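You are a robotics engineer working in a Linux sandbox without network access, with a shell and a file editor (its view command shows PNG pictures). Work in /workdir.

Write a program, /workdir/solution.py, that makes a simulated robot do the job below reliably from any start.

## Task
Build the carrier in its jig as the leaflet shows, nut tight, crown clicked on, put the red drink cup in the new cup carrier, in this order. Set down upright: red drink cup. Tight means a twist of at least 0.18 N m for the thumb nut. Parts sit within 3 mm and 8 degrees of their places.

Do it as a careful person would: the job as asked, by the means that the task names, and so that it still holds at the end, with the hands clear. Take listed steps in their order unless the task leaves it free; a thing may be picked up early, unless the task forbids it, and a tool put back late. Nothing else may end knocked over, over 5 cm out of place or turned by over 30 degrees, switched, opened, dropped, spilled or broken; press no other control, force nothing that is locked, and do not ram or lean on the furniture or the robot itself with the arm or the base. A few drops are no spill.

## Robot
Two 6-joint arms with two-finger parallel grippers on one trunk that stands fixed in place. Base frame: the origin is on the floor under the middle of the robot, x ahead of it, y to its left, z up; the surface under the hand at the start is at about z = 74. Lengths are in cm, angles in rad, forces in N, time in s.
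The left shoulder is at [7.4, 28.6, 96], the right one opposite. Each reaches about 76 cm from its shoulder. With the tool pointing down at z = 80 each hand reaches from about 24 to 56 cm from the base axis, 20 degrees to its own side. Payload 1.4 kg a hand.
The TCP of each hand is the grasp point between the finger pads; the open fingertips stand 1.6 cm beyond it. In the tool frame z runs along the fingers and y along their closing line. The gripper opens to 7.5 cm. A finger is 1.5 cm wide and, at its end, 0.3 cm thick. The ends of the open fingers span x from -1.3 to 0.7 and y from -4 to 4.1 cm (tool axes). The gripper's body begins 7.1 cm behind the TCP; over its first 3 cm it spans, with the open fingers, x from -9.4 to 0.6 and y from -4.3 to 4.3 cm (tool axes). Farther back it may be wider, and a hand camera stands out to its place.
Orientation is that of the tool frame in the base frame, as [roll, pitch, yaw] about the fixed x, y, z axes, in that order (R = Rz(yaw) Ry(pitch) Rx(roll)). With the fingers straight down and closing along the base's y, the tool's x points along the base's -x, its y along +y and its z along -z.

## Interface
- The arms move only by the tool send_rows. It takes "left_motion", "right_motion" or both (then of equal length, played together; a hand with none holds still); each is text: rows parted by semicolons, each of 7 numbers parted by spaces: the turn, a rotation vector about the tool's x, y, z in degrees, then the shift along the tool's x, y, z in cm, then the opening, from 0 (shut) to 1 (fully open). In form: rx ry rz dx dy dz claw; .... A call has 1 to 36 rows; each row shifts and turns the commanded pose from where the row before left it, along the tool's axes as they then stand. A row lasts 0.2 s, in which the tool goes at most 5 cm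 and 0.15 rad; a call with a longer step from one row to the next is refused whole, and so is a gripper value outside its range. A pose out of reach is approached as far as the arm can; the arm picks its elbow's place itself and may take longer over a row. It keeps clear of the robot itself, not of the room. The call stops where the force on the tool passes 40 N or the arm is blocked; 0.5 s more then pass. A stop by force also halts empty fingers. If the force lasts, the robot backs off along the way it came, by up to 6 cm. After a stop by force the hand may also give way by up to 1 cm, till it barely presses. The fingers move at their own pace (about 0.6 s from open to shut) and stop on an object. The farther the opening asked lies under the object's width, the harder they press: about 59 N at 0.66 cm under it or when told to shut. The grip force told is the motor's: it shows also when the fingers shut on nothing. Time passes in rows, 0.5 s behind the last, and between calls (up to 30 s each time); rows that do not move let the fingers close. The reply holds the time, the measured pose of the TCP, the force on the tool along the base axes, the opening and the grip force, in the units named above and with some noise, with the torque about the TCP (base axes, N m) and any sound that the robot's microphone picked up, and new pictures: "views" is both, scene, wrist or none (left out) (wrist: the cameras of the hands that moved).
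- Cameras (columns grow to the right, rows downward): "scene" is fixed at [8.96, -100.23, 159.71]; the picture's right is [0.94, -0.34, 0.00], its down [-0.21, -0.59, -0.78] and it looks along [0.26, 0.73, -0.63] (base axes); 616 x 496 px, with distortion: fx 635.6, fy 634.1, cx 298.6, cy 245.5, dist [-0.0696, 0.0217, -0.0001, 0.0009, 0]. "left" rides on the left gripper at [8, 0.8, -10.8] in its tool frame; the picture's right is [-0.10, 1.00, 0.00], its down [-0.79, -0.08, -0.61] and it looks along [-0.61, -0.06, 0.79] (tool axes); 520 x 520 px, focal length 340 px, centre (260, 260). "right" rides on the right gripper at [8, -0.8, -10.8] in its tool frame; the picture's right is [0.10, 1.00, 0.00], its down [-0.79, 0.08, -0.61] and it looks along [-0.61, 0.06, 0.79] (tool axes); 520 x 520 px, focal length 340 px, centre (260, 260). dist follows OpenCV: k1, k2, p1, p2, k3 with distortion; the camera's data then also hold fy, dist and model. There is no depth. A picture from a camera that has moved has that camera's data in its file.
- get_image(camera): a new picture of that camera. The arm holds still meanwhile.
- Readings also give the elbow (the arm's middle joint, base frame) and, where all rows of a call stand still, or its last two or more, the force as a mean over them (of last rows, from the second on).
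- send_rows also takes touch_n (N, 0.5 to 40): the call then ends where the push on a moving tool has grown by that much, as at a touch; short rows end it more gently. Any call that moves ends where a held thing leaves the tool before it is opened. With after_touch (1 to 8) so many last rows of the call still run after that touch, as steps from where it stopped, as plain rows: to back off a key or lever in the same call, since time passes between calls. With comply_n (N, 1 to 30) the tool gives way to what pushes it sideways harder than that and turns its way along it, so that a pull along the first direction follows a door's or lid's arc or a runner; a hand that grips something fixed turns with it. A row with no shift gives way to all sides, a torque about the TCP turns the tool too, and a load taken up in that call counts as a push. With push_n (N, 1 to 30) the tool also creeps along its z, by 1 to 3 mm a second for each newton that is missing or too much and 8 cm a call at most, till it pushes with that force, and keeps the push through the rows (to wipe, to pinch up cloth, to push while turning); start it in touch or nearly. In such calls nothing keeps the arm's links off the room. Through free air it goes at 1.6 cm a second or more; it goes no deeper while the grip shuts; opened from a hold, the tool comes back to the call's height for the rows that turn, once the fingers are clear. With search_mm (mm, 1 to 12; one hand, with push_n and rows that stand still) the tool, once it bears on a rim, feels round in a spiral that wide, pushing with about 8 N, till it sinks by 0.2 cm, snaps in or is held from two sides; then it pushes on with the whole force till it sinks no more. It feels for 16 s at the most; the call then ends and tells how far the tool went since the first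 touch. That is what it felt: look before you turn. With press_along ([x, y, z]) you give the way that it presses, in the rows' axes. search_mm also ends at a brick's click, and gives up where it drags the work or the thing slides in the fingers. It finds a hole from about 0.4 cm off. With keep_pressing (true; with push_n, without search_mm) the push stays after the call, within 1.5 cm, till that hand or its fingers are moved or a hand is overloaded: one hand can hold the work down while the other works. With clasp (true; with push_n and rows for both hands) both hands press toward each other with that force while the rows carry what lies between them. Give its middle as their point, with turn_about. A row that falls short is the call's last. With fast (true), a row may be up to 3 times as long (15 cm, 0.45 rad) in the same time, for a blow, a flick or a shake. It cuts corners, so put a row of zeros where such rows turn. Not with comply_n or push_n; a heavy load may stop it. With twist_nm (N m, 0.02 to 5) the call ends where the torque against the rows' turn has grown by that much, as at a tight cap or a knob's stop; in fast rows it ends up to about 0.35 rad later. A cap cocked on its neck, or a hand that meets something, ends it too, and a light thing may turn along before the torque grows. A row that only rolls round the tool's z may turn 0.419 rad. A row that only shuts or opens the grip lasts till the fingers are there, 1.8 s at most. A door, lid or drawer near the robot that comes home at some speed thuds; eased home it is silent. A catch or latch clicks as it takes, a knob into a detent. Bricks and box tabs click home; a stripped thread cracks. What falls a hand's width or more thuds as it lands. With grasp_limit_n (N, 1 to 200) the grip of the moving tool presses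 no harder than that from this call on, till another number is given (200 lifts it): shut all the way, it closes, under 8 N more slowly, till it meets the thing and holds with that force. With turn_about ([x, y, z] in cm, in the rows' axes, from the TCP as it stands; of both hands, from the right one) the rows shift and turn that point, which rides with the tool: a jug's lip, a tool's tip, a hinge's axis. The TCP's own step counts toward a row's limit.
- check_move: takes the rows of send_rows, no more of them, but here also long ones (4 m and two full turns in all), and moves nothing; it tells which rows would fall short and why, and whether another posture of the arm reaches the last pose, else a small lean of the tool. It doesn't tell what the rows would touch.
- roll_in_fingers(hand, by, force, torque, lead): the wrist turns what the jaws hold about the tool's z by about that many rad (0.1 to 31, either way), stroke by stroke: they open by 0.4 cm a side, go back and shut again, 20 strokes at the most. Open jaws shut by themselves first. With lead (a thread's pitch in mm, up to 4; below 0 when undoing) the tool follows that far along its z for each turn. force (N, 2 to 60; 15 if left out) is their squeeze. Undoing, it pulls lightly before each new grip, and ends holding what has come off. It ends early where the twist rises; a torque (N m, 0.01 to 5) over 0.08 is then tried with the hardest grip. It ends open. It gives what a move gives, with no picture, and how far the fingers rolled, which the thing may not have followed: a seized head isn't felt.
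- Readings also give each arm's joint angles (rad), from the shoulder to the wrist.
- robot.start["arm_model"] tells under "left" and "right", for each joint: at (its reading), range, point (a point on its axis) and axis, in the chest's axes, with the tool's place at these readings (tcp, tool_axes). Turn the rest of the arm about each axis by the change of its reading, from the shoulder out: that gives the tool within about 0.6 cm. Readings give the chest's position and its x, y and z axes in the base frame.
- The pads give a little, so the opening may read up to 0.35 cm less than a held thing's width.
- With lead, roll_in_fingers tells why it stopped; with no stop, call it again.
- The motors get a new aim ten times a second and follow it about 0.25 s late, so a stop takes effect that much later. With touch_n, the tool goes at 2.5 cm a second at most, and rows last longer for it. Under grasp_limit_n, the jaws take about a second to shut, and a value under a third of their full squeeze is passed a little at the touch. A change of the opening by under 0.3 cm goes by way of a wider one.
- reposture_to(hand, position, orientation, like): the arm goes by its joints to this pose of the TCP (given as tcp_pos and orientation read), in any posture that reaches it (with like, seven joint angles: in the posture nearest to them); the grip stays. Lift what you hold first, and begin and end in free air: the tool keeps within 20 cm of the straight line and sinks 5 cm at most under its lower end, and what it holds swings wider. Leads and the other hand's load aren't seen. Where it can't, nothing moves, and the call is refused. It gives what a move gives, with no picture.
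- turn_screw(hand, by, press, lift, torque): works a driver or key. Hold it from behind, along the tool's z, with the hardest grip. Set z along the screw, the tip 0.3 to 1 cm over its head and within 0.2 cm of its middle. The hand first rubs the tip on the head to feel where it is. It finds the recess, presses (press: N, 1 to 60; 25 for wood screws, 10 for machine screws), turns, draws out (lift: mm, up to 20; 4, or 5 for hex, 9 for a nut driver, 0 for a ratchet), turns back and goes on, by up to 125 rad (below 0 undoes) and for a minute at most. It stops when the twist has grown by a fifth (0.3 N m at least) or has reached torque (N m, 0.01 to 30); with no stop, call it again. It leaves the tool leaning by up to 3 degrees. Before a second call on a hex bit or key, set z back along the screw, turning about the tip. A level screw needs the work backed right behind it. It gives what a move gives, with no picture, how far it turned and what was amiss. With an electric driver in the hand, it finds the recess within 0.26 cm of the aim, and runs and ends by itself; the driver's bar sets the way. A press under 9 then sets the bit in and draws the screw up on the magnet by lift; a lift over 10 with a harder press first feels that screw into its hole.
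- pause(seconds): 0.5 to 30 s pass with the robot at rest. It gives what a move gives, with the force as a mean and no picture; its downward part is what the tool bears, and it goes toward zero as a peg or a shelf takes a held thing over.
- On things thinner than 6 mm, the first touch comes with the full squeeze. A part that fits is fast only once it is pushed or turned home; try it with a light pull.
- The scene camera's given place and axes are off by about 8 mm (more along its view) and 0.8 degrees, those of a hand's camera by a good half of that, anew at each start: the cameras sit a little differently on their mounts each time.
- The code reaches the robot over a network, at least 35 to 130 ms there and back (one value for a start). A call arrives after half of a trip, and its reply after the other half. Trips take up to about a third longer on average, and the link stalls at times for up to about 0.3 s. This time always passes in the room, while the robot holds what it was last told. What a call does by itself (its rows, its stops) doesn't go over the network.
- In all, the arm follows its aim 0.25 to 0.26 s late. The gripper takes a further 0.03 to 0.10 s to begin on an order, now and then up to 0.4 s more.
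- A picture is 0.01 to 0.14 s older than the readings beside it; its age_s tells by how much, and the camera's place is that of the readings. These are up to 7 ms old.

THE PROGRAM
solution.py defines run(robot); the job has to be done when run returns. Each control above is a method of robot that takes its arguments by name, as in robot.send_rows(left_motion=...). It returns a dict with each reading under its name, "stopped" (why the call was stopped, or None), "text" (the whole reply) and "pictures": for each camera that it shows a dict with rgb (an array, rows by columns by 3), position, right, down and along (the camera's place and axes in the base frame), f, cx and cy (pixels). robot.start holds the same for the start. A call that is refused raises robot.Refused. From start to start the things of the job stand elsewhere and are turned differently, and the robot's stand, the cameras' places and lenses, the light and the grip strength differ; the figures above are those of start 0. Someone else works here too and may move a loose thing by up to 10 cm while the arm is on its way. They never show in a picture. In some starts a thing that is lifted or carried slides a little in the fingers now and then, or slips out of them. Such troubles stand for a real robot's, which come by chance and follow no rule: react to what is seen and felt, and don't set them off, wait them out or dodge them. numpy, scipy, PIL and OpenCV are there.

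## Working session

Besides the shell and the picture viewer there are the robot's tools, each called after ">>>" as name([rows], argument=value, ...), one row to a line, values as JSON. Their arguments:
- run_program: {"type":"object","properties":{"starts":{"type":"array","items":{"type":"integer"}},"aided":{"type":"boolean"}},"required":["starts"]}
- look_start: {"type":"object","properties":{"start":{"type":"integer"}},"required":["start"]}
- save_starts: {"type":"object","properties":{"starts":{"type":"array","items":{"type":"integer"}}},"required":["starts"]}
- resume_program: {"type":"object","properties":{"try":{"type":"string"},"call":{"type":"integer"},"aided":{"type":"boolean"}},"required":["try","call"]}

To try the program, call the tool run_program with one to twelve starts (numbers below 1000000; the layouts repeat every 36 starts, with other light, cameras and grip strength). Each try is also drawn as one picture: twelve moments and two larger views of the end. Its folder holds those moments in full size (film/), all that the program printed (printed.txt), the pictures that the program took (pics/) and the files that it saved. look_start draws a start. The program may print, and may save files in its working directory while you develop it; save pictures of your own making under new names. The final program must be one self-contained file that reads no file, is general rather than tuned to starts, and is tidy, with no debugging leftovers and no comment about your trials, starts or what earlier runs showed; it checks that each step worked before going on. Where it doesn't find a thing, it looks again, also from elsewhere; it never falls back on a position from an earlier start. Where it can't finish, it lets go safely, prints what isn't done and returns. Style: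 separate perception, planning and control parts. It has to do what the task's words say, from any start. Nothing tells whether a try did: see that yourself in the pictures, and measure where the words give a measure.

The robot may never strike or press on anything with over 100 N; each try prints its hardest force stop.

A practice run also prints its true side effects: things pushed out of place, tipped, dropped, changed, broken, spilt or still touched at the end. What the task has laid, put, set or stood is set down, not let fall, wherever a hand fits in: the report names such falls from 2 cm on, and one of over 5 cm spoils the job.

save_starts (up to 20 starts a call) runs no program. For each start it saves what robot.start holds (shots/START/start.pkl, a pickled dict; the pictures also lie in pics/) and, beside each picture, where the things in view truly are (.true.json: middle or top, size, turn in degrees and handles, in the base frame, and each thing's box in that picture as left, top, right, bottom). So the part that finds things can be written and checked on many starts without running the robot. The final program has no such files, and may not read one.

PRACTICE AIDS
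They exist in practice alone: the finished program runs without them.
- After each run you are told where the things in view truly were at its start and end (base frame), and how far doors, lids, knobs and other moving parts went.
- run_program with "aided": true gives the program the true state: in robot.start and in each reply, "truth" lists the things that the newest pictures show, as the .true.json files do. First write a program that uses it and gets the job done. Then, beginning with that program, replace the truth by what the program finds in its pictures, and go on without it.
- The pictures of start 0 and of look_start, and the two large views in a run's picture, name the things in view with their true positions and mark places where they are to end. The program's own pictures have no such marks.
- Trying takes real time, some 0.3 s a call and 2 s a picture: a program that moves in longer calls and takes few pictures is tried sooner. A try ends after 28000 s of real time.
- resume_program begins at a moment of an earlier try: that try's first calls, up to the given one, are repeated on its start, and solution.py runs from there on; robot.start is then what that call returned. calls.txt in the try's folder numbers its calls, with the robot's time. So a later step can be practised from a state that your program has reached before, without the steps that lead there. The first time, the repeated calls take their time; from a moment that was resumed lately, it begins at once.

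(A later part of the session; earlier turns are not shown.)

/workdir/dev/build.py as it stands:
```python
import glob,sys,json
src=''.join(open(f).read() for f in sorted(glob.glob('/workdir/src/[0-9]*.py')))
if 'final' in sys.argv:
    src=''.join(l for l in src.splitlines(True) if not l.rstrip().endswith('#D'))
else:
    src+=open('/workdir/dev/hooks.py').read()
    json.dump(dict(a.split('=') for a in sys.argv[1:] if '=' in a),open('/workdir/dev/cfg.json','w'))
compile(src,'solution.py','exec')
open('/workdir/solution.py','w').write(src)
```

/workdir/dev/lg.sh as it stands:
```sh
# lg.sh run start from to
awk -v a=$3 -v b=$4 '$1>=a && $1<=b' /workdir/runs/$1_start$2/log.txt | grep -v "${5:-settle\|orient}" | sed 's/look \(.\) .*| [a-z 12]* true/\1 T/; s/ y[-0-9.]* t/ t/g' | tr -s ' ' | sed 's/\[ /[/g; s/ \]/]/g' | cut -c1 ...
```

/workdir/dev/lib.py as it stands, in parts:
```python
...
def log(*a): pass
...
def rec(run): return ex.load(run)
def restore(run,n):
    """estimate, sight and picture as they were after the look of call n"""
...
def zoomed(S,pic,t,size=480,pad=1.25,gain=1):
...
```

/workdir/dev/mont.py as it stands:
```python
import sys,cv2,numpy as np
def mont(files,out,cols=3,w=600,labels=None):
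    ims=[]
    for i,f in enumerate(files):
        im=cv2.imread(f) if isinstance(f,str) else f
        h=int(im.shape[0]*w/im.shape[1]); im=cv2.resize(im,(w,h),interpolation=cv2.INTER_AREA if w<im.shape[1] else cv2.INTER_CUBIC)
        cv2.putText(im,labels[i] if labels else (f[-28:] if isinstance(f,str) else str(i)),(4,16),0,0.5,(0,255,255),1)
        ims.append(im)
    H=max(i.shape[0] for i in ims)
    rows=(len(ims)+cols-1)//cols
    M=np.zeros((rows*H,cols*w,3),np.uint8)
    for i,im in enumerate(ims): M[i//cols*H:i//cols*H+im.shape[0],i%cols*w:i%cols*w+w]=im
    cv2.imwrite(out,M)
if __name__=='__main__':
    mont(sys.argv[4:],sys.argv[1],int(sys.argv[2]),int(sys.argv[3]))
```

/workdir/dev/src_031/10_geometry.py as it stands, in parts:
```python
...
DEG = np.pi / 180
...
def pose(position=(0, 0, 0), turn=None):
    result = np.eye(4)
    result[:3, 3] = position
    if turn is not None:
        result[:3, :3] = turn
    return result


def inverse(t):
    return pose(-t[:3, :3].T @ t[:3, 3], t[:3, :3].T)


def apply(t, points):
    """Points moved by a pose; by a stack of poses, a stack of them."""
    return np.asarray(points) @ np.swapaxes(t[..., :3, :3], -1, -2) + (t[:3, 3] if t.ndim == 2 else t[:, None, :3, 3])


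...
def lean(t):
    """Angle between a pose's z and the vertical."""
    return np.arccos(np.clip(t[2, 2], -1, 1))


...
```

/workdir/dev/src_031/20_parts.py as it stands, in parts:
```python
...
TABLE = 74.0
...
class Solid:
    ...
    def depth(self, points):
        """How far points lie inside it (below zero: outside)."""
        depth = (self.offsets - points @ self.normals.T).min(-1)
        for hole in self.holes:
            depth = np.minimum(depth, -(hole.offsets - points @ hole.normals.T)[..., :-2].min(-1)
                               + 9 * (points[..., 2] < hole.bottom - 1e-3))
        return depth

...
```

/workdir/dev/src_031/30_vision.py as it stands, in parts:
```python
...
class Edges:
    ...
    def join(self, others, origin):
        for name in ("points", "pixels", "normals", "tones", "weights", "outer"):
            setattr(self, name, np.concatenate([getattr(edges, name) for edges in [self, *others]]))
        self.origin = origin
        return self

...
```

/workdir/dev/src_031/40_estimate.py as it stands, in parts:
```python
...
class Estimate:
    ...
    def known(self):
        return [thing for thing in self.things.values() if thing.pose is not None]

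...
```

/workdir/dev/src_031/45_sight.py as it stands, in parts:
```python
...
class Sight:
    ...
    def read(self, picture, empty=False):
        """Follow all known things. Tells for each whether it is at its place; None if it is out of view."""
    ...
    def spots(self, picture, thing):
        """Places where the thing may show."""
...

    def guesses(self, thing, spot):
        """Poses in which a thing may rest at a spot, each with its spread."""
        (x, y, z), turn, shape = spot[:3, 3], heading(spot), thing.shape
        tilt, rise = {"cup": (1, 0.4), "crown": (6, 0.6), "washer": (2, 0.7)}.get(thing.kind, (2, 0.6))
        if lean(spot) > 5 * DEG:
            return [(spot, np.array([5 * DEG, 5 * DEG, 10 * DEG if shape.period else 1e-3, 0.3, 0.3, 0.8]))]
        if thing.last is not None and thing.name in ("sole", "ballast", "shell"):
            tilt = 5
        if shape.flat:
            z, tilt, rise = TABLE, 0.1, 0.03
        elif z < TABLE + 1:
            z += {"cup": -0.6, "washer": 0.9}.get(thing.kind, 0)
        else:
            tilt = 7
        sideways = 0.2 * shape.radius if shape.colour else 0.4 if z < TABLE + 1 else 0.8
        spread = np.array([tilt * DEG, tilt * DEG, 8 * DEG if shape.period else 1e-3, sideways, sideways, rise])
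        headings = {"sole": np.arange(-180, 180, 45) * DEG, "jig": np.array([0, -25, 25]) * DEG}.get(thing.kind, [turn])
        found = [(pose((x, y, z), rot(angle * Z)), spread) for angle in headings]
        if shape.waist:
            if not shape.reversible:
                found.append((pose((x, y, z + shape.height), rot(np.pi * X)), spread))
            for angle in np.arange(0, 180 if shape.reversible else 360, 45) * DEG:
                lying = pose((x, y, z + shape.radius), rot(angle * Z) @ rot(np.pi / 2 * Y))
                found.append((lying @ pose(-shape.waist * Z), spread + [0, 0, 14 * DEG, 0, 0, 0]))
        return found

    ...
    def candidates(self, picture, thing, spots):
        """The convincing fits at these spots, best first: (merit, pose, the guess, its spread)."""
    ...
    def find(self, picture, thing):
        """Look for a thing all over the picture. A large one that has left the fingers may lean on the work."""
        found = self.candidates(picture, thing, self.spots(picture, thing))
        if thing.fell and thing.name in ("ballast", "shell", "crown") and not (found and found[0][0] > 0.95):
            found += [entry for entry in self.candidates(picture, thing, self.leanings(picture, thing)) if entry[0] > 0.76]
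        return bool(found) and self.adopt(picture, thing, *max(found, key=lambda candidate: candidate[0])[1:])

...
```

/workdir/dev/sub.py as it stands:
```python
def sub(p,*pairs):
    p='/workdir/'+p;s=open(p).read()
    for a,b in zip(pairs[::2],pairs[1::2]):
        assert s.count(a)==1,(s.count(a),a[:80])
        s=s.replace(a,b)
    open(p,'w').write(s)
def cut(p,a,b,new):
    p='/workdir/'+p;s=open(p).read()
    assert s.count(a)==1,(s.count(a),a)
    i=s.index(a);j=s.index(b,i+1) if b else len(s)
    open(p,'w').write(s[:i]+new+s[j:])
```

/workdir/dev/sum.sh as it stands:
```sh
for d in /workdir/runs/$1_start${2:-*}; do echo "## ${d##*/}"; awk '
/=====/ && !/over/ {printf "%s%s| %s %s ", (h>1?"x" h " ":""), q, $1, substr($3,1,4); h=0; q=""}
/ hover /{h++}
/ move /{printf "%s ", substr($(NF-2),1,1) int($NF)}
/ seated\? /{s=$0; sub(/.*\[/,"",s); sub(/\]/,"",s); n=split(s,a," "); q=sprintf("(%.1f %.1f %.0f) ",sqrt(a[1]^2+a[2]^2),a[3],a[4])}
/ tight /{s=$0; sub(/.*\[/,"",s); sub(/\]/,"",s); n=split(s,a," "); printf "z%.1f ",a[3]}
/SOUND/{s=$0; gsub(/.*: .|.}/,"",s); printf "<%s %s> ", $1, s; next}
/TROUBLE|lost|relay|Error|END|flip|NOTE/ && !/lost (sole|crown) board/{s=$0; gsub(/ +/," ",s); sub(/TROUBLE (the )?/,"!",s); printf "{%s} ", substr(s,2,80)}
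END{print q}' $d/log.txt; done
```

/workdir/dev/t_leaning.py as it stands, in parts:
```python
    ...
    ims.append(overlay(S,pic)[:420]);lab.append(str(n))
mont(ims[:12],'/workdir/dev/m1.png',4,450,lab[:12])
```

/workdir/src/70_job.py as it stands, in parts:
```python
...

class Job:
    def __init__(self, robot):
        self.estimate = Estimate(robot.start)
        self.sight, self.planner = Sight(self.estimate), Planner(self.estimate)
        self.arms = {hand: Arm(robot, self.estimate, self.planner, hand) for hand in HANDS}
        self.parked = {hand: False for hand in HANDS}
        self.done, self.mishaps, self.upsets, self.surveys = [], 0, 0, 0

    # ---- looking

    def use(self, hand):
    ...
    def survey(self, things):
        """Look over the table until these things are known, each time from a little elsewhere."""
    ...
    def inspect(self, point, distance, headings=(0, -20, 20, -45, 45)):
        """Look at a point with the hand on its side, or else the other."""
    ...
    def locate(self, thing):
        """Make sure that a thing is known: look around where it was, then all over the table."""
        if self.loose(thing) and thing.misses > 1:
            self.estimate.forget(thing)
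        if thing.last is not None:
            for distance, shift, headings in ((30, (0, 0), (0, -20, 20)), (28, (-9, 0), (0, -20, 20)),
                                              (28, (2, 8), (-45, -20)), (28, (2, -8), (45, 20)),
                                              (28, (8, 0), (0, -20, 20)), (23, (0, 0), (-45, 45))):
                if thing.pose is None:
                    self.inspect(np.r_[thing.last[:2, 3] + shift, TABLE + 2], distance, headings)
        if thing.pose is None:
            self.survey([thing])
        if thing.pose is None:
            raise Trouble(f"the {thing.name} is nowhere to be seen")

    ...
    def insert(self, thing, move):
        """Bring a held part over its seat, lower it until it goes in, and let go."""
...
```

```bash
cd /workdir; bash dev/sum.sh 031; awk '/===== ballast/{f=1} f' runs/031_start23/log.txt | cut -c1-170 | head -70
```

```text
## 031_start14
| 20 sole l8 (0.6 0.3 0) | 53 ball l3 (0.7 0.2 0) | 93 magn l13 (1.0 -1.0 1) | 131 magn l3 (0.8 0.6 0) | 175 shel l8 (1.1 0.1 0) | 229 wash r23 (0.3 0.5 0) | 262 nut l13 (1.0 7.0 1) | 305 tigh | 592 crow r20 x2 (0.7 1.3 0) | 645 clic <649 snap> (0.3 -0.4 0) | 654 cup r45 {695 END clock 1208 real 1295} (1.2 0.1 0) 
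## 031_start19
| 20 sole l8 x2 (0.8 0.5 0) | 67 ball l3 (0.8 0.3 0) | 107 magn l3 x7 (1.0 2.0 2) | 217 magn l3 x2 (1.5 2.4 1) | 267 shel l3 (0.9 -0.3 0) | 301 wash l3 (0.8 1.4 1) | 343 nut l23 (0.5 7.4 1) | 391 tigh | 675 crow r20 {700 !stopped in row 3 (right hand): the held thing left the tool; the commanded } (0.5 1.8 0) | 709 clic <713 snap> (0.1 0.7 0) | 717 cup r45 {763 END clock 1263 real 1369} (1.8 3.4 3) 
## 031_start22
| 20 sole l8 {37 !fingers do not get down to the sole} l8 x2 (0.4 0.2 0) | 82 ball l3 (0.6 0.4 0) | 132 magn l3 (1.6 0.3 2) | 169 magn l3 (0.9 1.1 0) | 211 shel l3 (0.6 -0.3 0) | 256 wash l3 x3 (1.0 -0.0 0) | 330 nut l3 {350 !stopped in row 7 (left hand): the held thing left the tool; the commanded p} l3 (0.9 5.1 0) | 400 tigh | 690 crow l19 {728 !stopped in row 1 (left hand): the held thing left the tool; the commanded p} (0.7 -0.9 0) | 736 clic <740 snap> (0.6 -1.0 0) | 744 cup {744 relay right [33.9 10. 74. ] 15.81 None} l45 {818 END clock 1332 real 1459} (1.7 0.0 0) 
## 031_start23
| 20 sole l13 x3 (0.6 0.4 0) | 75 ball l3 {80 !ballast is not as it was} {84 !no grip takes the ballast} {88 !no grip takes the ballast} {92 !no grip takes the ballast} {96 !no grip takes the ballast} {100 !no grip takes the ballast} {104 !no grip takes the ballast} {108 !no grip takes the ballast} {112 !no grip takes the ballast} {116 !no grip takes the ballast} {120 !no grip takes the ballast} {124 !no grip takes the ballast} {128 !no grip takes the ballast} {132 !no grip takes the ballast} {136 !no grip takes the ballast} {140 !no grip takes the ballast} {143 END clock 316 real 272} (224.0 -8.3 9) 
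  75 ===== ballast clock 133 real 120
  75   seated? ballast [-82.56 292.29  -3.42] 1.42 0.84
  75   seated? ballast [-82.56 292.29  -3.42] 1.42 0.84
  75 move ballast left 2.13 3.0
  77   look l bal mag2 sold | ballast true [-8.2 29.   1.7] y1.0 t0 est [-8.48 29.1   1.68] y1.2 t0.4
  79   look l -bal mag2 sold | ballast true [-7.8 20.9  1.7] y0.0 t0 est [-8.48 29.1   1.69] y1.2 t0.4
  80   look l -bal mag2 sold | ballast true [-7.8 20.9  1.7] y0.0 t0 est [-8.48 29.1   1.69] y1.2 t0.4
  80 TROUBLE the ballast is not as it was
  84   look l she sold bal | ballast true [-7.8 20.9  1.7] y0.0 t0 est [-7.61 20.7   0.95] y-0.9 t8.6
  84   seated? ballast [-73.59 208.12 -11.83] 8.71 1.02
  84   seated? ballast [-73.59 208.12 -11.83] 8.71 1.02
  84 TROUBLE no grip takes the ballast
  88   look l jig sol she nut sold bal | ballast true [-7.8 20.9  1.7] y0.0 t0 est [-7.88 20.91  1.42] y-0.1 t8.5
  88   seated? ballast [-76.39 210.44  -7.22] 8.56 0.22
  88   seated? ballast [-76.39 210.44  -7.22] 8.56 0.22
  88 TROUBLE no grip takes the ballast
  92   look l jig sol she nut sold bal | ballast true [-7.8 20.9  1.7] y0.0 t0 est [-7.87 20.92  1.41] y-0.1 t8.1
  92   seated? ballast [-76.41 210.54  -7.39] 8.17 0.16
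  92   seated? ballast [-76.41 210.54  -7.39] 8.17 0.16
  92 TROUBLE no grip takes the ballast
  96   look l jig sol she nut sold bal | ballast true [-7.8 20.9  1.7] y0.0 t0 est [-7.86 20.91  1.38] y-0.2 t8.8
  96   seated? ballast [-76.38 210.47  -7.73] 8.88 0.19
  96   seated? ballast [-76.38 210.47  -7.73] 8.88 0.19
  96 TROUBLE no grip takes the ballast
 100   look l jig sol she sold bal | ballast true [-7.8 20.9  1.7] y0.0 t0 est [-7.86 20.91  1.41] y-0.2 t8.2
 100   seated? ballast [-76.59 210.43  -7.53] 8.29 0.19
 100   seated? ballast [-76.59 210.43  -7.53] 8.29 0.19
 100 TROUBLE no grip takes the ballast
 104   look l jig sol she sold bal | ballast true [-7.8 20.9  1.7] y0.0 t0 est [-7.86 20.9   1.39] y-0.2 t8.2
 104   seated? ballast [-76.57 210.35  -7.73] 8.28 0.2
 104   seated? ballast [-76.57 210.35  -7.73] 8.28 0.2
 104 TROUBLE no grip takes the ballast
 108   look l jig sol she sold bal | ballast true [-7.8 20.9  1.7] y0.0 t0 est [-7.84 20.92  1.35] y-0.2 t8.6
 108   seated? ballast [-76.41 210.5   -8.13] 8.65 0.21
 108   seated? ballast [-76.41 210.5   -8.13] 8.65 0.21
 108 TROUBLE no grip takes the ballast
 112   look l jig sol she nut sold bal | ballast true [-7.8 20.9  1.7] y0.0 t0 est [-7.87 20.91  1.44] y-0.3 t7.9
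 112   seated? ballast [-76.73 210.48  -7.24] 7.95 0.27
 112   seated? ballast [-76.73 210.48  -7.24] 7.95 0.27
 112 TROUBLE no grip takes the ballast
 116   look l jig sol she nut sold bal | ballast true [-7.8 20.9  1.7] y0.0 t0 est [-7.85 20.92  1.39] y-0.2 t8.6
 116   seated? ballast [-76.55 210.58  -7.75] 8.65 0.23
 116   seated? ballast [-76.55 210.58  -7.75] 8.65 0.23
 116 TROUBLE no grip takes the ballast
 120   look l jig sol she nut sold bal | ballast true [-7.8 20.9  1.7] y0.0 t0 est [-7.85 20.92  1.42] y-0.1 t8.0
 120   seated? ballast [-76.61 210.65  -7.46] 8.06 0.15
 120   seated? ballast [-76.61 210.65  -7.46] 8.06 0.15
 120 TROUBLE no grip takes the ballast
 124   look l jig sol she nut sold bal | ballast true [-7.8 20.9  1.7] y0.0 t0 est [-7.85 20.92  1.41] y-0.2 t8.0
 124   seated? ballast [-76.65 210.52  -7.53] 8.08 0.18
 124   seated? ballast [-76.65 210.52  -7.53] 8.08 0.18
 124 TROUBLE no grip takes the ballast
 128   look l jig sol she nut sold bal | ballast true [-7.8 20.9  1.7] y0.0 t0 est [-7.86 20.92  1.43] y-0.2 t8.0
 128   seated? ballast [-76.77 210.59  -7.37] 8.12 0.21
 128   seated? ballast [-76.77 210.59  -7.37] 8.12 0.21
 128 TROUBLE no grip takes the ballast
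 132   look l jig sol she nut sold bal | ballast true [-7.8 20.9  1.7] y0.0 t0 est [-7.84 20.91  1.34] y-0.2 t8.7
 132   seated? ballast [-76.49 210.5   -8.26] 8.75 0.21
 132   seated? ballast [-76.49 210.5   -8.26] 8.75 0.21
 132 TROUBLE no grip takes the ballast
 136   look l jig sol she sold bal | ballast true [-7.8 20.9  1.7] y0.0 t0 est [-7.87 20.92  1.45] y-0.2 t8.1
 136   seated? ballast [-76.83 210.57  -7.16] 8.18 0.17
 136   seated? ballast [-76.83 210.57  -7.16] 8.18 0.17
 136 TROUBLE no grip takes the ballast
 140   look l jig sol she sold bal | ballast true [-7.8 20.9  1.7] y0.0 t0 est [-7.83 20.91  1.34] y-0.1 t8.7
 140   seated? ballast [-76.44 210.54  -8.28] 8.79 0.08
 140   seated? ballast [-76.44 210.54  -8.28] 8.79 0.08
 140 TROUBLE no grip takes the ballast
 143 END clock 316 real 272
```

View /workdir/runs/031_start23/film.png

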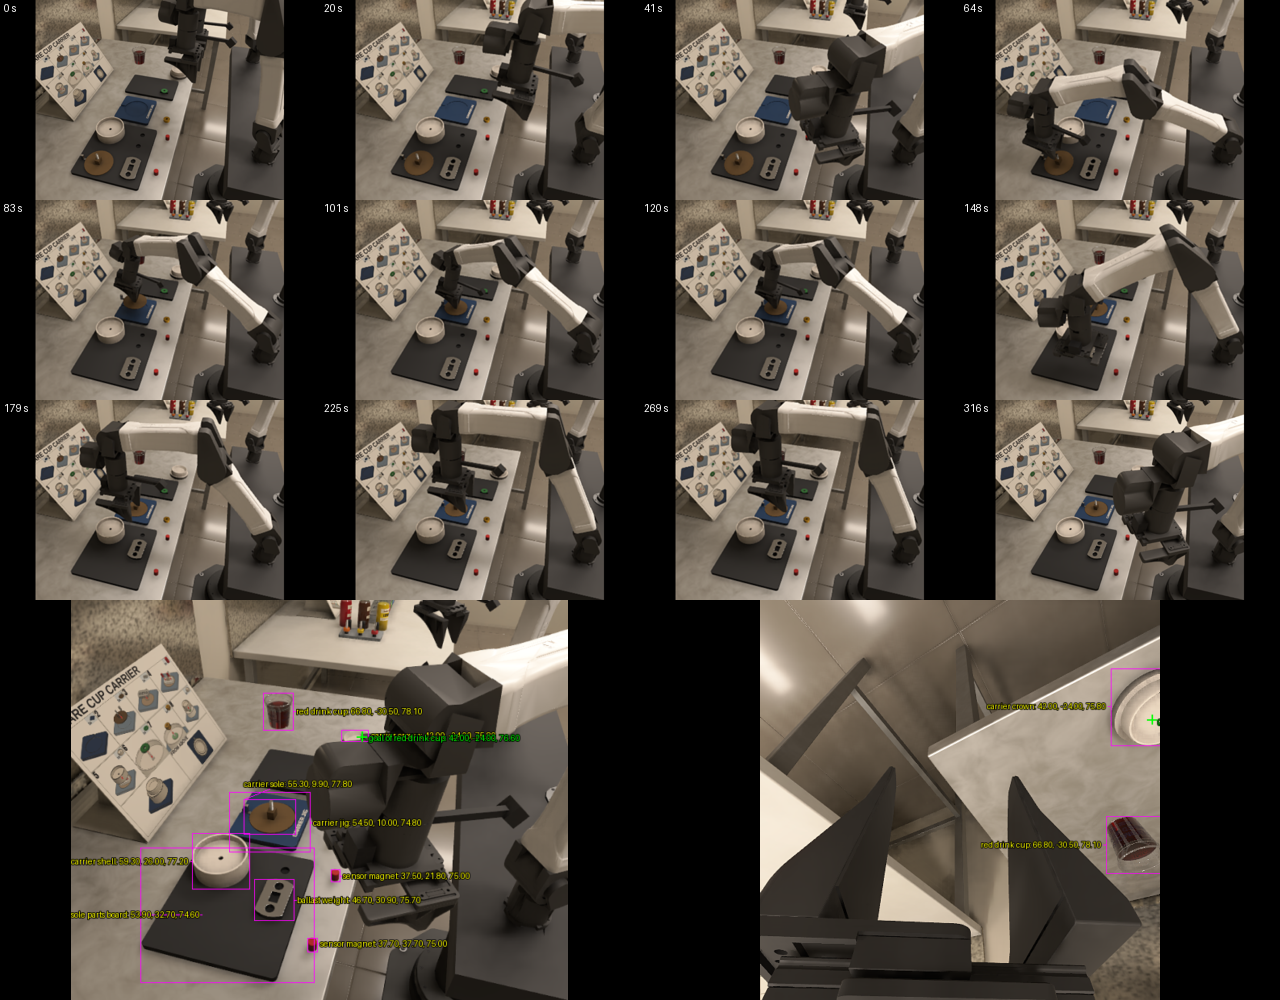

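```bash
cd /workdir; cat > dev/t_b.py <<'E'
from lib import *
run='031_start23'
ims=[]
for n in (84,88,92):
    E,S,pic,d=restore(run,n); t=E['ballast']
    ims.append(zoomed(S,pic,t,400,gain=1.6))
    t.last=t.pose; t.pose=None
    for last in (t.last,None):
        t.last=last
        c=S.candidates(pic,t,S.spots(pic,t))
        print(n,last is not None,[(round(m,2),p[:3,3],round(lean(p)/DEG,1)) for m,p,_,_ in c])
    S.find(pic,t); print(t.pose[:3,3],lean(t.pose)/DEG)
    ims.append(zoomed(S,pic,t,400,gain=1.6))
cv2.imwrite('/workdir/dev/m1.png',np.vstack([np.hstack(ims[::2]),np.hstack(ims[1::2])]))
E
cd dev; python3 t_b.py
```

```text
84 True [(np.float64(0.97), array([46.47, 31.23, 74.53]), np.float64(8.6))]
84 False [(np.float64(0.87), array([46.36, 31.28, 74.73]), np.float64(4.4))]
[46.39 31.26 74.66] 4.085944505309086
88 True [(np.float64(1.12), array([46.21, 31.46, 75.  ]), np.float64(8.0))]
88 False [(np.float64(1.09), array([46.13, 31.46, 75.2 ]), np.float64(3.7))]
[46.11 31.46 75.2 ] 0.25384520253866283
92 True [(np.float64(1.12), array([46.22, 31.47, 75.  ]), np.float64(7.6))]
92 False [(np.float64(1.05), array([46.13, 31.47, 75.22]), np.float64(3.5))]
[46.12 31.47 75.2 ] 0.24121623121659283
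```

View /workdir/dev/m1.png

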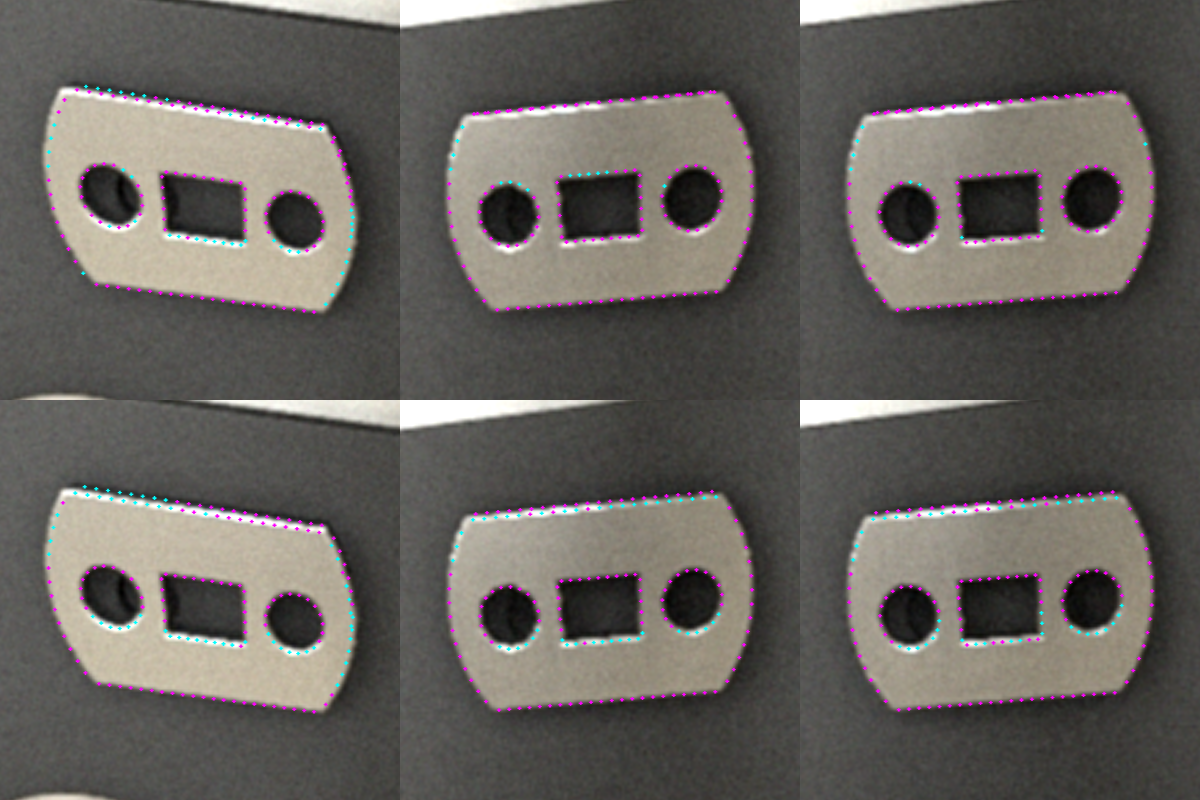

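```bash
cd /workdir; bash dev/lg.sh 031 22 20 40 | cut -c1-130; echo; bash dev/lg.sh 031 22 338 352; echo; bash dev/lg.sh 031 22 700 736; echo; bash dev/lg.sh 031 19 675 709
```

```text
 20 look r cro cup crod 
 20 ===== sole clock 44 real 40
 20 seated? sole [31.1 346.5 -0.24] 0.1 8.92
 20 seated? sole [31.1 346.5 -0.24] 0.1 8.92
 20 move sole left 0.38 8.0
 23 l T [3.8 34.4 3.7] t0 est [3.66 34.51 3.75] t0.1
 25 l T [3.8 34.4 3.7] t0 est [3.64 34.5 3.75] t0.0
 27 l T [3.8 34.4 3.7] t0 est [3.63 34.5 3.75] t0.0
 31 creep [2.53 2.01 3.09]
 36 creep [0.8 0.54 0.4]
 37 TROUBLE the fingers do not get down to the sole

 340 creep [1.55 -1.47 1.77]
 345 creep [0.55 0.07 0.68]
 347 l T [-14.2 -0.5 0.8] t0 est [-14.24 -0.65 0.76] t0.0
 347 before grip [-0.8 0.25 -0.65] [0.1 -1.4 2.]
 348 gripped 2.42 [-0.1 0.1 3.8]
 349 l T [-14.2 -0.5 0.8] t0 est [-14.27 -0.7 0.76] t0.3
 350 TROUBLE stopped in row 7 (left hand): the held thing left the tool; the commanded pose is now the measure

 700 creep [-1.06 0.25 -0.9]
 702 l T [11.2 -16.9 3.] t0 est [11.35 -16.86 2.97] t0.0
 702 before grip [-4. 2.01 -4.31] [-3.2 1.9 1.1]
 703 gripped 0.92 [-1.2 0.7 4.1]
 704 l T [11.4 -17. 3.] t0 est [11.46 -17.05 3.12] t0.4
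 706 l T [10.7 -16.8 3.2] t6 est [10.77 -16.8 3.38] t2.7
 708 l T [0.4 0.1 11.7] t3 est [0.29 0.08 11.76] t3.3
 710 l T [-0.1 0.2 9.1] t1 est [-0.32 0.14 9.13] t1.0
 710 ===== over crown clock 1139 real 1239
 712 l T [-0.2 0. 7.8] t2 est [-0.27 -0.02 7.87] t1.6
 716 creep [3.59 0.04 2.86]
 721 creep [1.31 0.96 0.45]
 726 creep [-0.06 -0.25 0.23]
 726 hover [-0.06 -0.25 16.73] [0.5 0.4 1.5]
 728 TROUBLE stopped in row 1 (left hand): the held thing left the tool; the commanded pose is now the measure
 734 l T [0.1 0. 6.1] t0 est [0.14 -0.08 5.96] t0.4
 734 seated? crown [0.98 0.33 -1.48] 0.45 0.0
 736 l T [0.1 0. 6.1] t0 est [0.12 -0.07 6.03] t0.2
 736 seated? crown [0.63 0.29 -0.9] 0.22 0.0
 736 seated? crown [0.63 0.29 -0.9] 0.22 0.0
 736 ===== click clock 1175 real 1279

 675 l T [0. 0.1 5.4] t0 est [0.02 0.08 5.34] t0.2
 675 stroke [-0.22 0.07 -0.58] 0.2
 675 ===== crown clock 1099 real 1176
 675 seated? crown [220.99 -48.65 -35.42] 8.62 0.0
 675 seated? crown [220.99 -48.65 -35.42] 8.62 0.0
 675 move crown right 0.82 20.56
 678 r T [11. -19.8 2.5] t9 est [11.15 -19.75 2.48] t8.6
 680 r T [11. -19.8 2.5] t9 est [11.14 -19.74 2.49] t8.6
 682 r T [11. -19.8 2.5] t9 est [11.14 -19.74 2.49] t8.7
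 686 creep [-0.62 -0.63 -2.22]
 689 r T [11. -19.8 2.5] t9 est [11.14 -19.74 2.49] t8.7
 689 before grip [-1.17 -1.45 -3.93] [-2.5 -1.8 3.8]
 690 gripped 0.95 [0.4 -0.4 5.6]
 691 r T [11.4 -19.8 2.5] t8 est [11.49 -19.77 2.53] t8.4
 693 r T [10.8 -20.1 3.6] t9 est [10.89 -20.1 3.77] t9.6
 695 r T [-0.5 0.1 10.5] t1 est [-0.45 -0.07 10.61] t1.3
 697 r T [-0.5 0. 8.1] t1 est [-0.53 -0.24 8.17] t1.1
 697 ===== over crown clock 1139 real 1228
 699 r T [-0.2 -0.1 8.3] t1 est [-0.21 -0.35 8.31] t0.6
 700 TROUBLE stopped in row 3 (right hand): the held thing left the tool; the commanded pose is now the measur
 707 l T [0.1 0.1 6.1] t0 est [0.08 0.03 6.13] t0.2
 707 seated? crown [0.1 0.6 1.7] 0.4 0.0
 709 l T [0.1 0.1 6.1] t0 est [0.08 0.04 6.14] t0.1
 709 seated? crown [0.04 0.53 1.83] 0.34 0.0
 709 seated? crown [0.04 0.53 1.83] 0.34 0.0
 709 ===== click clock 1163 real 1250
```

```bash
cd /workdir; bash dev/lg.sh 031 19 120 217 "creep\|review" | grep -v "^ *[0-9]* l T" | head -40; for s in 14 19 22; do echo "== $s"; awk '/===== tighten/{f=1} /===== crown/{f=0} f' runs/031_start$s/log.txt | grep -E "twist|stroke" | tail -16 | cut -c1-130; done
```

```text
 120 gripped 1.46 [0.4 0.1 2.1]
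 127 ===== over magnet 1 clock 220 real 183
 136 hover [0.03 -0.61 11.47] [-3.8 1.8 -0.3]
 138 pressed [1.18 -1.51 10.28] [0.1 -2.2 8.3]
 144 hover [-0.57 0.1 11.18] [-0.8 0.5 1.1]
 146 pressed [1.15 -0.77 10.28] [-1. 0.4 7.1]
 152 hover [0.83 -0.59 13.14] [-1. 0.8 1.2]
 154 pressed [0.32 0.03 9.7] [-1.9 0.4 5.6]
 160 hover [0.68 1.03 13.05] [-0.7 0. 1.5]
 162 pressed [1.3 1.08 10.38] [-0.2 -0.3 9.5]
 178 hover [0.78 -2.19 14.53] [-0.3 -0.6 1.3]
 180 pressed [0.36 -1.31 10.48] [-0.2 -1. 7.8]
 196 hover [1.09 -0.26 13.15] [-0.6 -0.6 1.9]
 198 pressed [1.33 0.26 10.51] [-0.6 -0.9 8.9]
 209 hover [-0.75 1.79 12.23] [-0.5 0.3 2.2]
 211 pressed [-0.69 1.42 3.7] [-2.1 -1.5 3.1]
 213 pressed [0.06 0.79 3.47] [-4.4 2.3 3.8]
 217 seated? magnet 1 [0.01 -1.03 1.98] 1.51 0.0
 217 ===== magnet 2 clock 339 real 304
 217 seated? magnet 2 [148.31 61.25 -11.51] 1.56 0.0
 217 seated? magnet 2 [148.31 61.25 -11.51] 1.56 0.0
 217 move magnet 2 left 0.82 3.0
== 14
 568   twist -43.49 0.09 -1.56 2.54 [ 0.5 -0.3  3.2] [-0.87 -0.05 -2.61]
 569   twist -51.49 0.1 -1.59 2.54 [ 2.5 -1.1  4.8] [-0.64 -0.53 -2.67]
 570   twist -59.49 0.13 -1.58 2.54 [ 5.5 -4.   8.9] [-2.04  0.24 -3.43]
 571   twist -67.49 0.16 -1.78 2.54 [ 5.9 -5.   7.2] [-0.98  0.19 -3.85]
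 572   twist -69.36 0.17 -2.1 2.54 [ 0.6 -0.3  4.1] [-1.34 -0.31 -3.41]
 573   twist -71.15 0.18 -1.94 2.54 [ 1.9 -2.8  4. ] [-0.94 -0.07 -3.15]
 574   twist -72.87 0.22 -2.12 2.54 [-1.9 -0.8  2.5] [-1.81 -0.32 -2.98]
 575   twist -74.37 0.2 -2.26 2.54 [ 1.1 -2.1  3.5] [-1.05  0.12 -2.91]
 576   twist -75.94 0.25 -2.18 2.54 [-0.1 -1.6  2.7] [-0.87 -0.22 -2.97]
 577   twist -77.44 0.31 -2.55 2.54 [ 1.1 -1.3  2.2] [-1.23 -0.66 -2.76]
 578   twist -78.94 0.29 -2.58 2.54 [-1.7  0.7  1.3] [-1.46 -0.05 -2.75]
 579   twist -80.44 0.31 -2.78 2.54 [ 1.5 -2.5  4.2] [-0.88 -0.49 -2.81]
 583 stroke [ 0.21 -0.29 -0.43] 0.15
 586   twist 12.51 0.43 -3.42 2.57 [-5.9  2.9 11.2] [ 1.33  0.98 -1.9 ]
 590 stroke [ 0.14 -0.28 -0.4 ] 0.27
 592 stroke [ 0.22 -0.37 -0.39] 0.3
== 19
 656   twist 15.23 0.24 -2.13 2.55 [-3.1  0.7  9.8] [-0.33  1.5  -2.12]
 657   twist 13.73 0.25 -2.3 2.55 [-1.8 -0.1  8.2] [-1.03  1.68 -2.09]
 658   twist 12.23 0.26 -2.58 2.55 [-2.1  1.   8.6] [-1.16  0.77 -1.7 ]
 659   twist 10.73 0.26 -2.4 2.55 [-2.8 -0.6 10.2] [-0.4   1.18 -2.29]
 660   twist 9.23 0.31 -2.57 2.52 [-2.8  0.2 10.8] [-1.35  1.49 -2.61]
 661   twist 7.73 0.31 -2.67 2.52 [ 1.9 -0.6  6.8] [-1.25  1.85 -2.33]
 662   twist 6.23 0.32 -2.72 2.52 [-0.1 -0.5  5.8] [-2.    1.77 -2.3 ]
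 663   twist 4.73 0.35 -2.6 2.52 [ 1.6 -1.4  6. ] [-1.71  1.26 -1.74]
 664   twist 3.23 0.27 -2.58 2.52 [-4.2  0.1 10.4] [-1.38  1.36 -2.5 ]
 665   twist 1.73 0.24 -2.39 2.52 [-4.2  0.7 10.9] [-0.58  0.97 -2.55]
 666   twist 0.23 0.21 -2.14 2.48 [-4.8  0.7  9.7] [-0.74  1.39 -2.66]
 667   twist -1.34 0.12 -1.56 2.45 [-3.6  0.8 10.1] [-0.27  1.49 -2.24]
 668   twist -9.34 0.42 -3.4 2.38 [-4.   0.2 10.3] [ 0.36  0.79 -2.83]
 669   twist -10.84 0.45 -3.49 2.38 [-4.   0.9  9.9] [ 0.58  0.93 -2.39]
 673 stroke [-0.11 -0.08 -0.58] 0.3
 675 stroke [-0.22  0.07 -0.58] 0.2
== 22
 666   twist -57.22 0.08 -1.57 2.38 [ 3.8 -2.3  8. ] [-1.13 -1.71 -2.22]
 667   twist -65.22 0.2 -1.87 2.38 [ 3.6 -3.1  8.5] [-1.71 -1.85 -2.21]
 668   twist -66.87 0.17 -2.31 2.38 [ 3.  -3.2  8.8] [-1.96 -2.05 -2.49]
 669   twist -68.73 0.23 -1.86 2.38 [ 4.1 -2.5  7.9] [-1.88 -2.19 -2.64]
 670   twist -70.23 0.21 -1.94 2.38 [ 4.7 -3.9  8. ] [-1.59 -1.49 -1.63]
 674 stroke [-0.74  0.14 -0.77] 0.18
 677   twist 22.78 0.12 -1.67 2.44 [-4.4  0.9  9.6] [-0.04  1.99 -4.83]
 678   twist 14.78 0.28 -2.53 2.4 [-5.4 -0.2  9. ] [ 0.62  1.84 -5.54]
 679   twist 13.28 0.27 -2.59 2.38 [ 6.  -2.3  8.8] [ 0.13  1.93 -4.55]
 680   twist 11.78 0.34 -2.89 2.38 [ 6.4 -2.2  8. ] [-0.04  1.81 -4.72]
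 681   twist 10.28 0.37 -3.06 2.38 [-1.4  0.2  3.2] [ 0.52  1.06 -3.45]
 682   twist 8.78 0.4 -3.11 2.38 [-3.2 -0.2 -0.2] [-0.13  1.26 -3.94]
 683   twist 7.28 0.38 -3.38 2.38 [-3.8  0.3  0.2] [-0.29  1.15 -3.73]
 684   twist 5.78 0.43 -3.26 2.38 [-1.7  0.   8.4] [ 0.69  0.58 -5.15]
 688 stroke [-0.7   0.08 -0.89] 0.19
 690 stroke [-0.64  0.06 -0.85] 0.1
```

```bash
cd /workdir/dev; cat > t_w.py <<'E'
from lib import *
import re
for run in sys.argv[1:]:
    L=rec(run); lines=open(f'/workdir/runs/{run}/log.txt').read().splitlines()
    on=False
    for l in lines:
        if '===== crown' in l: on=True
        if '===== click' in l: break
        if on and 'move crown' in l: h=l.split()[3]; pitch=l.split()[-1]
        if on and 'gripped' in l:
            n=int(l.split()[0]); t0=L[n][2]['clock']; out=[]
            for k in range(n,min(n+60,len(L))):
                d=L[k][2]; 
                if d[h+'_grip_force']<5 and k>n: break
                if not out or abs(d[h+'_width']-w)>0.025: out.append(f"{d['clock']-t0:.0f}s:{d[h+'_width']:.2f}"); w=d[h+'_width']
                if d['stopped']: out.append('STOP'); break
            print(run[:3],run[9:],h[0],pitch,f"F{L[n][2][h+'_grip_force']:.0f}",' '.join(out),f"end {d['clock']-t0:.0f}s")
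    rec.cache_clear()
E
python3 t_w.py $(cd ../runs; ls -d 031_start{14,19,22} 030_* 022_*)
```

```text
022 10 r 19.23 F50 0s:0.89 end 27s
022 18 l 20.56 F42 0s:0.00 end 1s
022 18 r 22.89 F55 0s:0.88 14s:0.85 end 33s
022 25 r 19.23 F56 0s:0.90 end 40s
022 26 r 19.23 F55 0s:0.80 36s:0.74 end 52s
022 3 r 19.23 F60 0s:0.92 7s:0.00 STOP end 7s
022 3 r 19.23 F61 0s:0.82 3s:0.78 end 37s
022 31 r 20.56 F51 0s:0.75 23s:0.68 end 47s
022 33 l 19.23 F55 0s:0.92 34s:0.80 42s:0.76 end 49s
022 4 r 19.23 F50 0s:0.82 37s:0.78 end 56s
030 12 r 19.23 F60 0s:0.86 end 27s
030 13 r 19.23 F50 0s:0.71 23s:0.68 end 28s
030 14 r 20.56 F59 0s:0.78 15s:0.74 end 34s
030 15 r 19.23 F57 0s:0.91 end 32s
030 16 r 19.23 F54 0s:0.96 8s:0.93 end 39s
030 17 r 19.23 F58 0s:0.82 end 29s
030 19 r 20.56 F55 0s:0.88 8s:0.00 STOP end 8s
030 19 l 19.23 F55 0s:0.95 3s:0.92 7s:0.00 STOP end 7s
030 2 l 19.23 F52 0s:0.96 32s:0.92 end 34s
030 20 r 19.23 F51 0s:0.84 10s:0.80 end 29s
030 21 r 19.23 F57 0s:0.92 3s:0.88 end 33s
030 7 r 25.94 F57 0s:0.80 3s:0.77 9s:0.64 12s:0.61 37s:0.58 end 44s
030 8 l 19.23 F54 0s:0.81 12s:0.78 end 37s
031 14 r 20.56 F59 0s:0.90 3s:0.87 end 52s
031 19 r 20.56 F55 0s:0.95 3s:0.92 16s:0.00 STOP end 16s
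031 22 l 19.23 F53 0s:0.92 3s:0.55 14s:0.29 34s:0.26 35s:0.00 STOP end 35s
```

```bash
cd /workdir; python3 - <<'E'
import sys; sys.path.insert(0,'dev')
from sub import *
sub('src/45_sight.py','''        if thing.last is not None and thing.name in ("sole", "ballast", "shell"):
            tilt = 5
''','''        if thing.last is not None and thing.name in ("sole", "ballast", "shell") and self.astride(thing, spot):
            tilt = 5
''','''    def guesses(self, thing, spot):
''','''    def astride(self, thing, place):
        """Whether a thing at this place reaches over the edge of a board or of anything else, so that it may tilt."""
        for other in self.estimate.known():
            if other is not thing and not other.holder:
                solid, points = other.shape.solids[0], apply(inverse(other.pose) @ place, thing.shape.points)
                depths = solid.depth(points * [1, 1, 0] + (solid.bottom + solid.top) / 2 * Z)
                if depths.min() < 0 < depths.max():
                    return True
        return False

    def guesses(self, thing, spot):
''')
cut('src/70_job.py','''        if thing.last is not None:
            for distance, shift, headings in (''','''        if thing.pose is None:
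            self.survey([thing])''','''        for distance, shift, headings in np.roll(np.array(SEARCH, object), min(1 - self.mishaps, 0), axis=0):
            if thing.pose is None and thing.last is not None:
                self.inspect(np.r_[thing.last[:2, 3] + shift, TABLE + 2], distance, headings)
''')
sub('src/70_job.py','''        for distance, shift, headings in np.roll(np.array(SEARCH, object), min(1 - self.mishaps, 0), axis=0):
''','''        first = max(self.mishaps - 1, 0) % len(SEARCH)
        for distance, shift, headings in SEARCH[first:] + SEARCH[:first]:
''','''

class Job:''','''
# Looks for a lost thing: the camera's distance, how far beside the thing's last place it aims, and the tool's headings.
SEARCH = ((30, (0, 0), (0, -20, 20)), (28, (-9, 0), (0, -20, 20)), (28, (2, 8), (-45, -20)), (28, (2, -8), (45, 20)),
          (28, (8, 0), (0, -20, 20)), (23, (0, 0), (-45, 45)))


class Job:''','''"""Make sure that a thing is known: look around where it was, then all over the table."""''','''"""Make sure that a thing is known: look around where it was, after each mishap from elsewhere, then all over."""''')
E
sed -n '/def locate/,/def verify/p' src/70_job.py; cd dev; python3 t_b.py
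```

```text
    def locate(self, thing):
        """Make sure that a thing is known: look around where it was, after each mishap from elsewhere, then all over."""
        if self.loose(thing) and thing.misses > 1:
            self.estimate.forget(thing)
        first = max(self.mishaps - 1, 0) % len(SEARCH)
        for distance, shift, headings in SEARCH[first:] + SEARCH[:first]:
            if thing.pose is None and thing.last is not None:
                self.inspect(np.r_[thing.last[:2, 3] + shift, TABLE + 2], distance, headings)
        if thing.pose is None:
            self.survey([thing])
        if thing.pose is None:
            raise Trouble(f"the {thing.name} is nowhere to be seen")

    def verify(self, thing):
84 True [(np.float64(0.87), array([46.36, 31.28, 74.73]), np.float64(4.4))]
84 False [(np.float64(0.87), array([46.36, 31.28, 74.73]), np.float64(4.4))]
[46.39 31.26 74.66] 4.085944505309086
88 True [(np.float64(1.09), array([46.13, 31.46, 75.2 ]), np.float64(3.7))]
88 False [(np.float64(1.09), array([46.13, 31.46, 75.2 ]), np.float64(3.7))]
[46.11 31.46 75.2 ] 0.25384520253866283
92 True [(np.float64(1.05), array([46.13, 31.47, 75.22]), np.float64(3.5))]
92 False [(np.float64(1.05), array([46.13, 31.47, 75.22]), np.float64(3.5))]
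[46.12 31.47 75.2 ] 0.24121623121659283
```

```bash
cd /workdir; python3 dev/build.py; rm -rf dev/src_032; cp -r src dev/src_032
```

```text
(no output)
```

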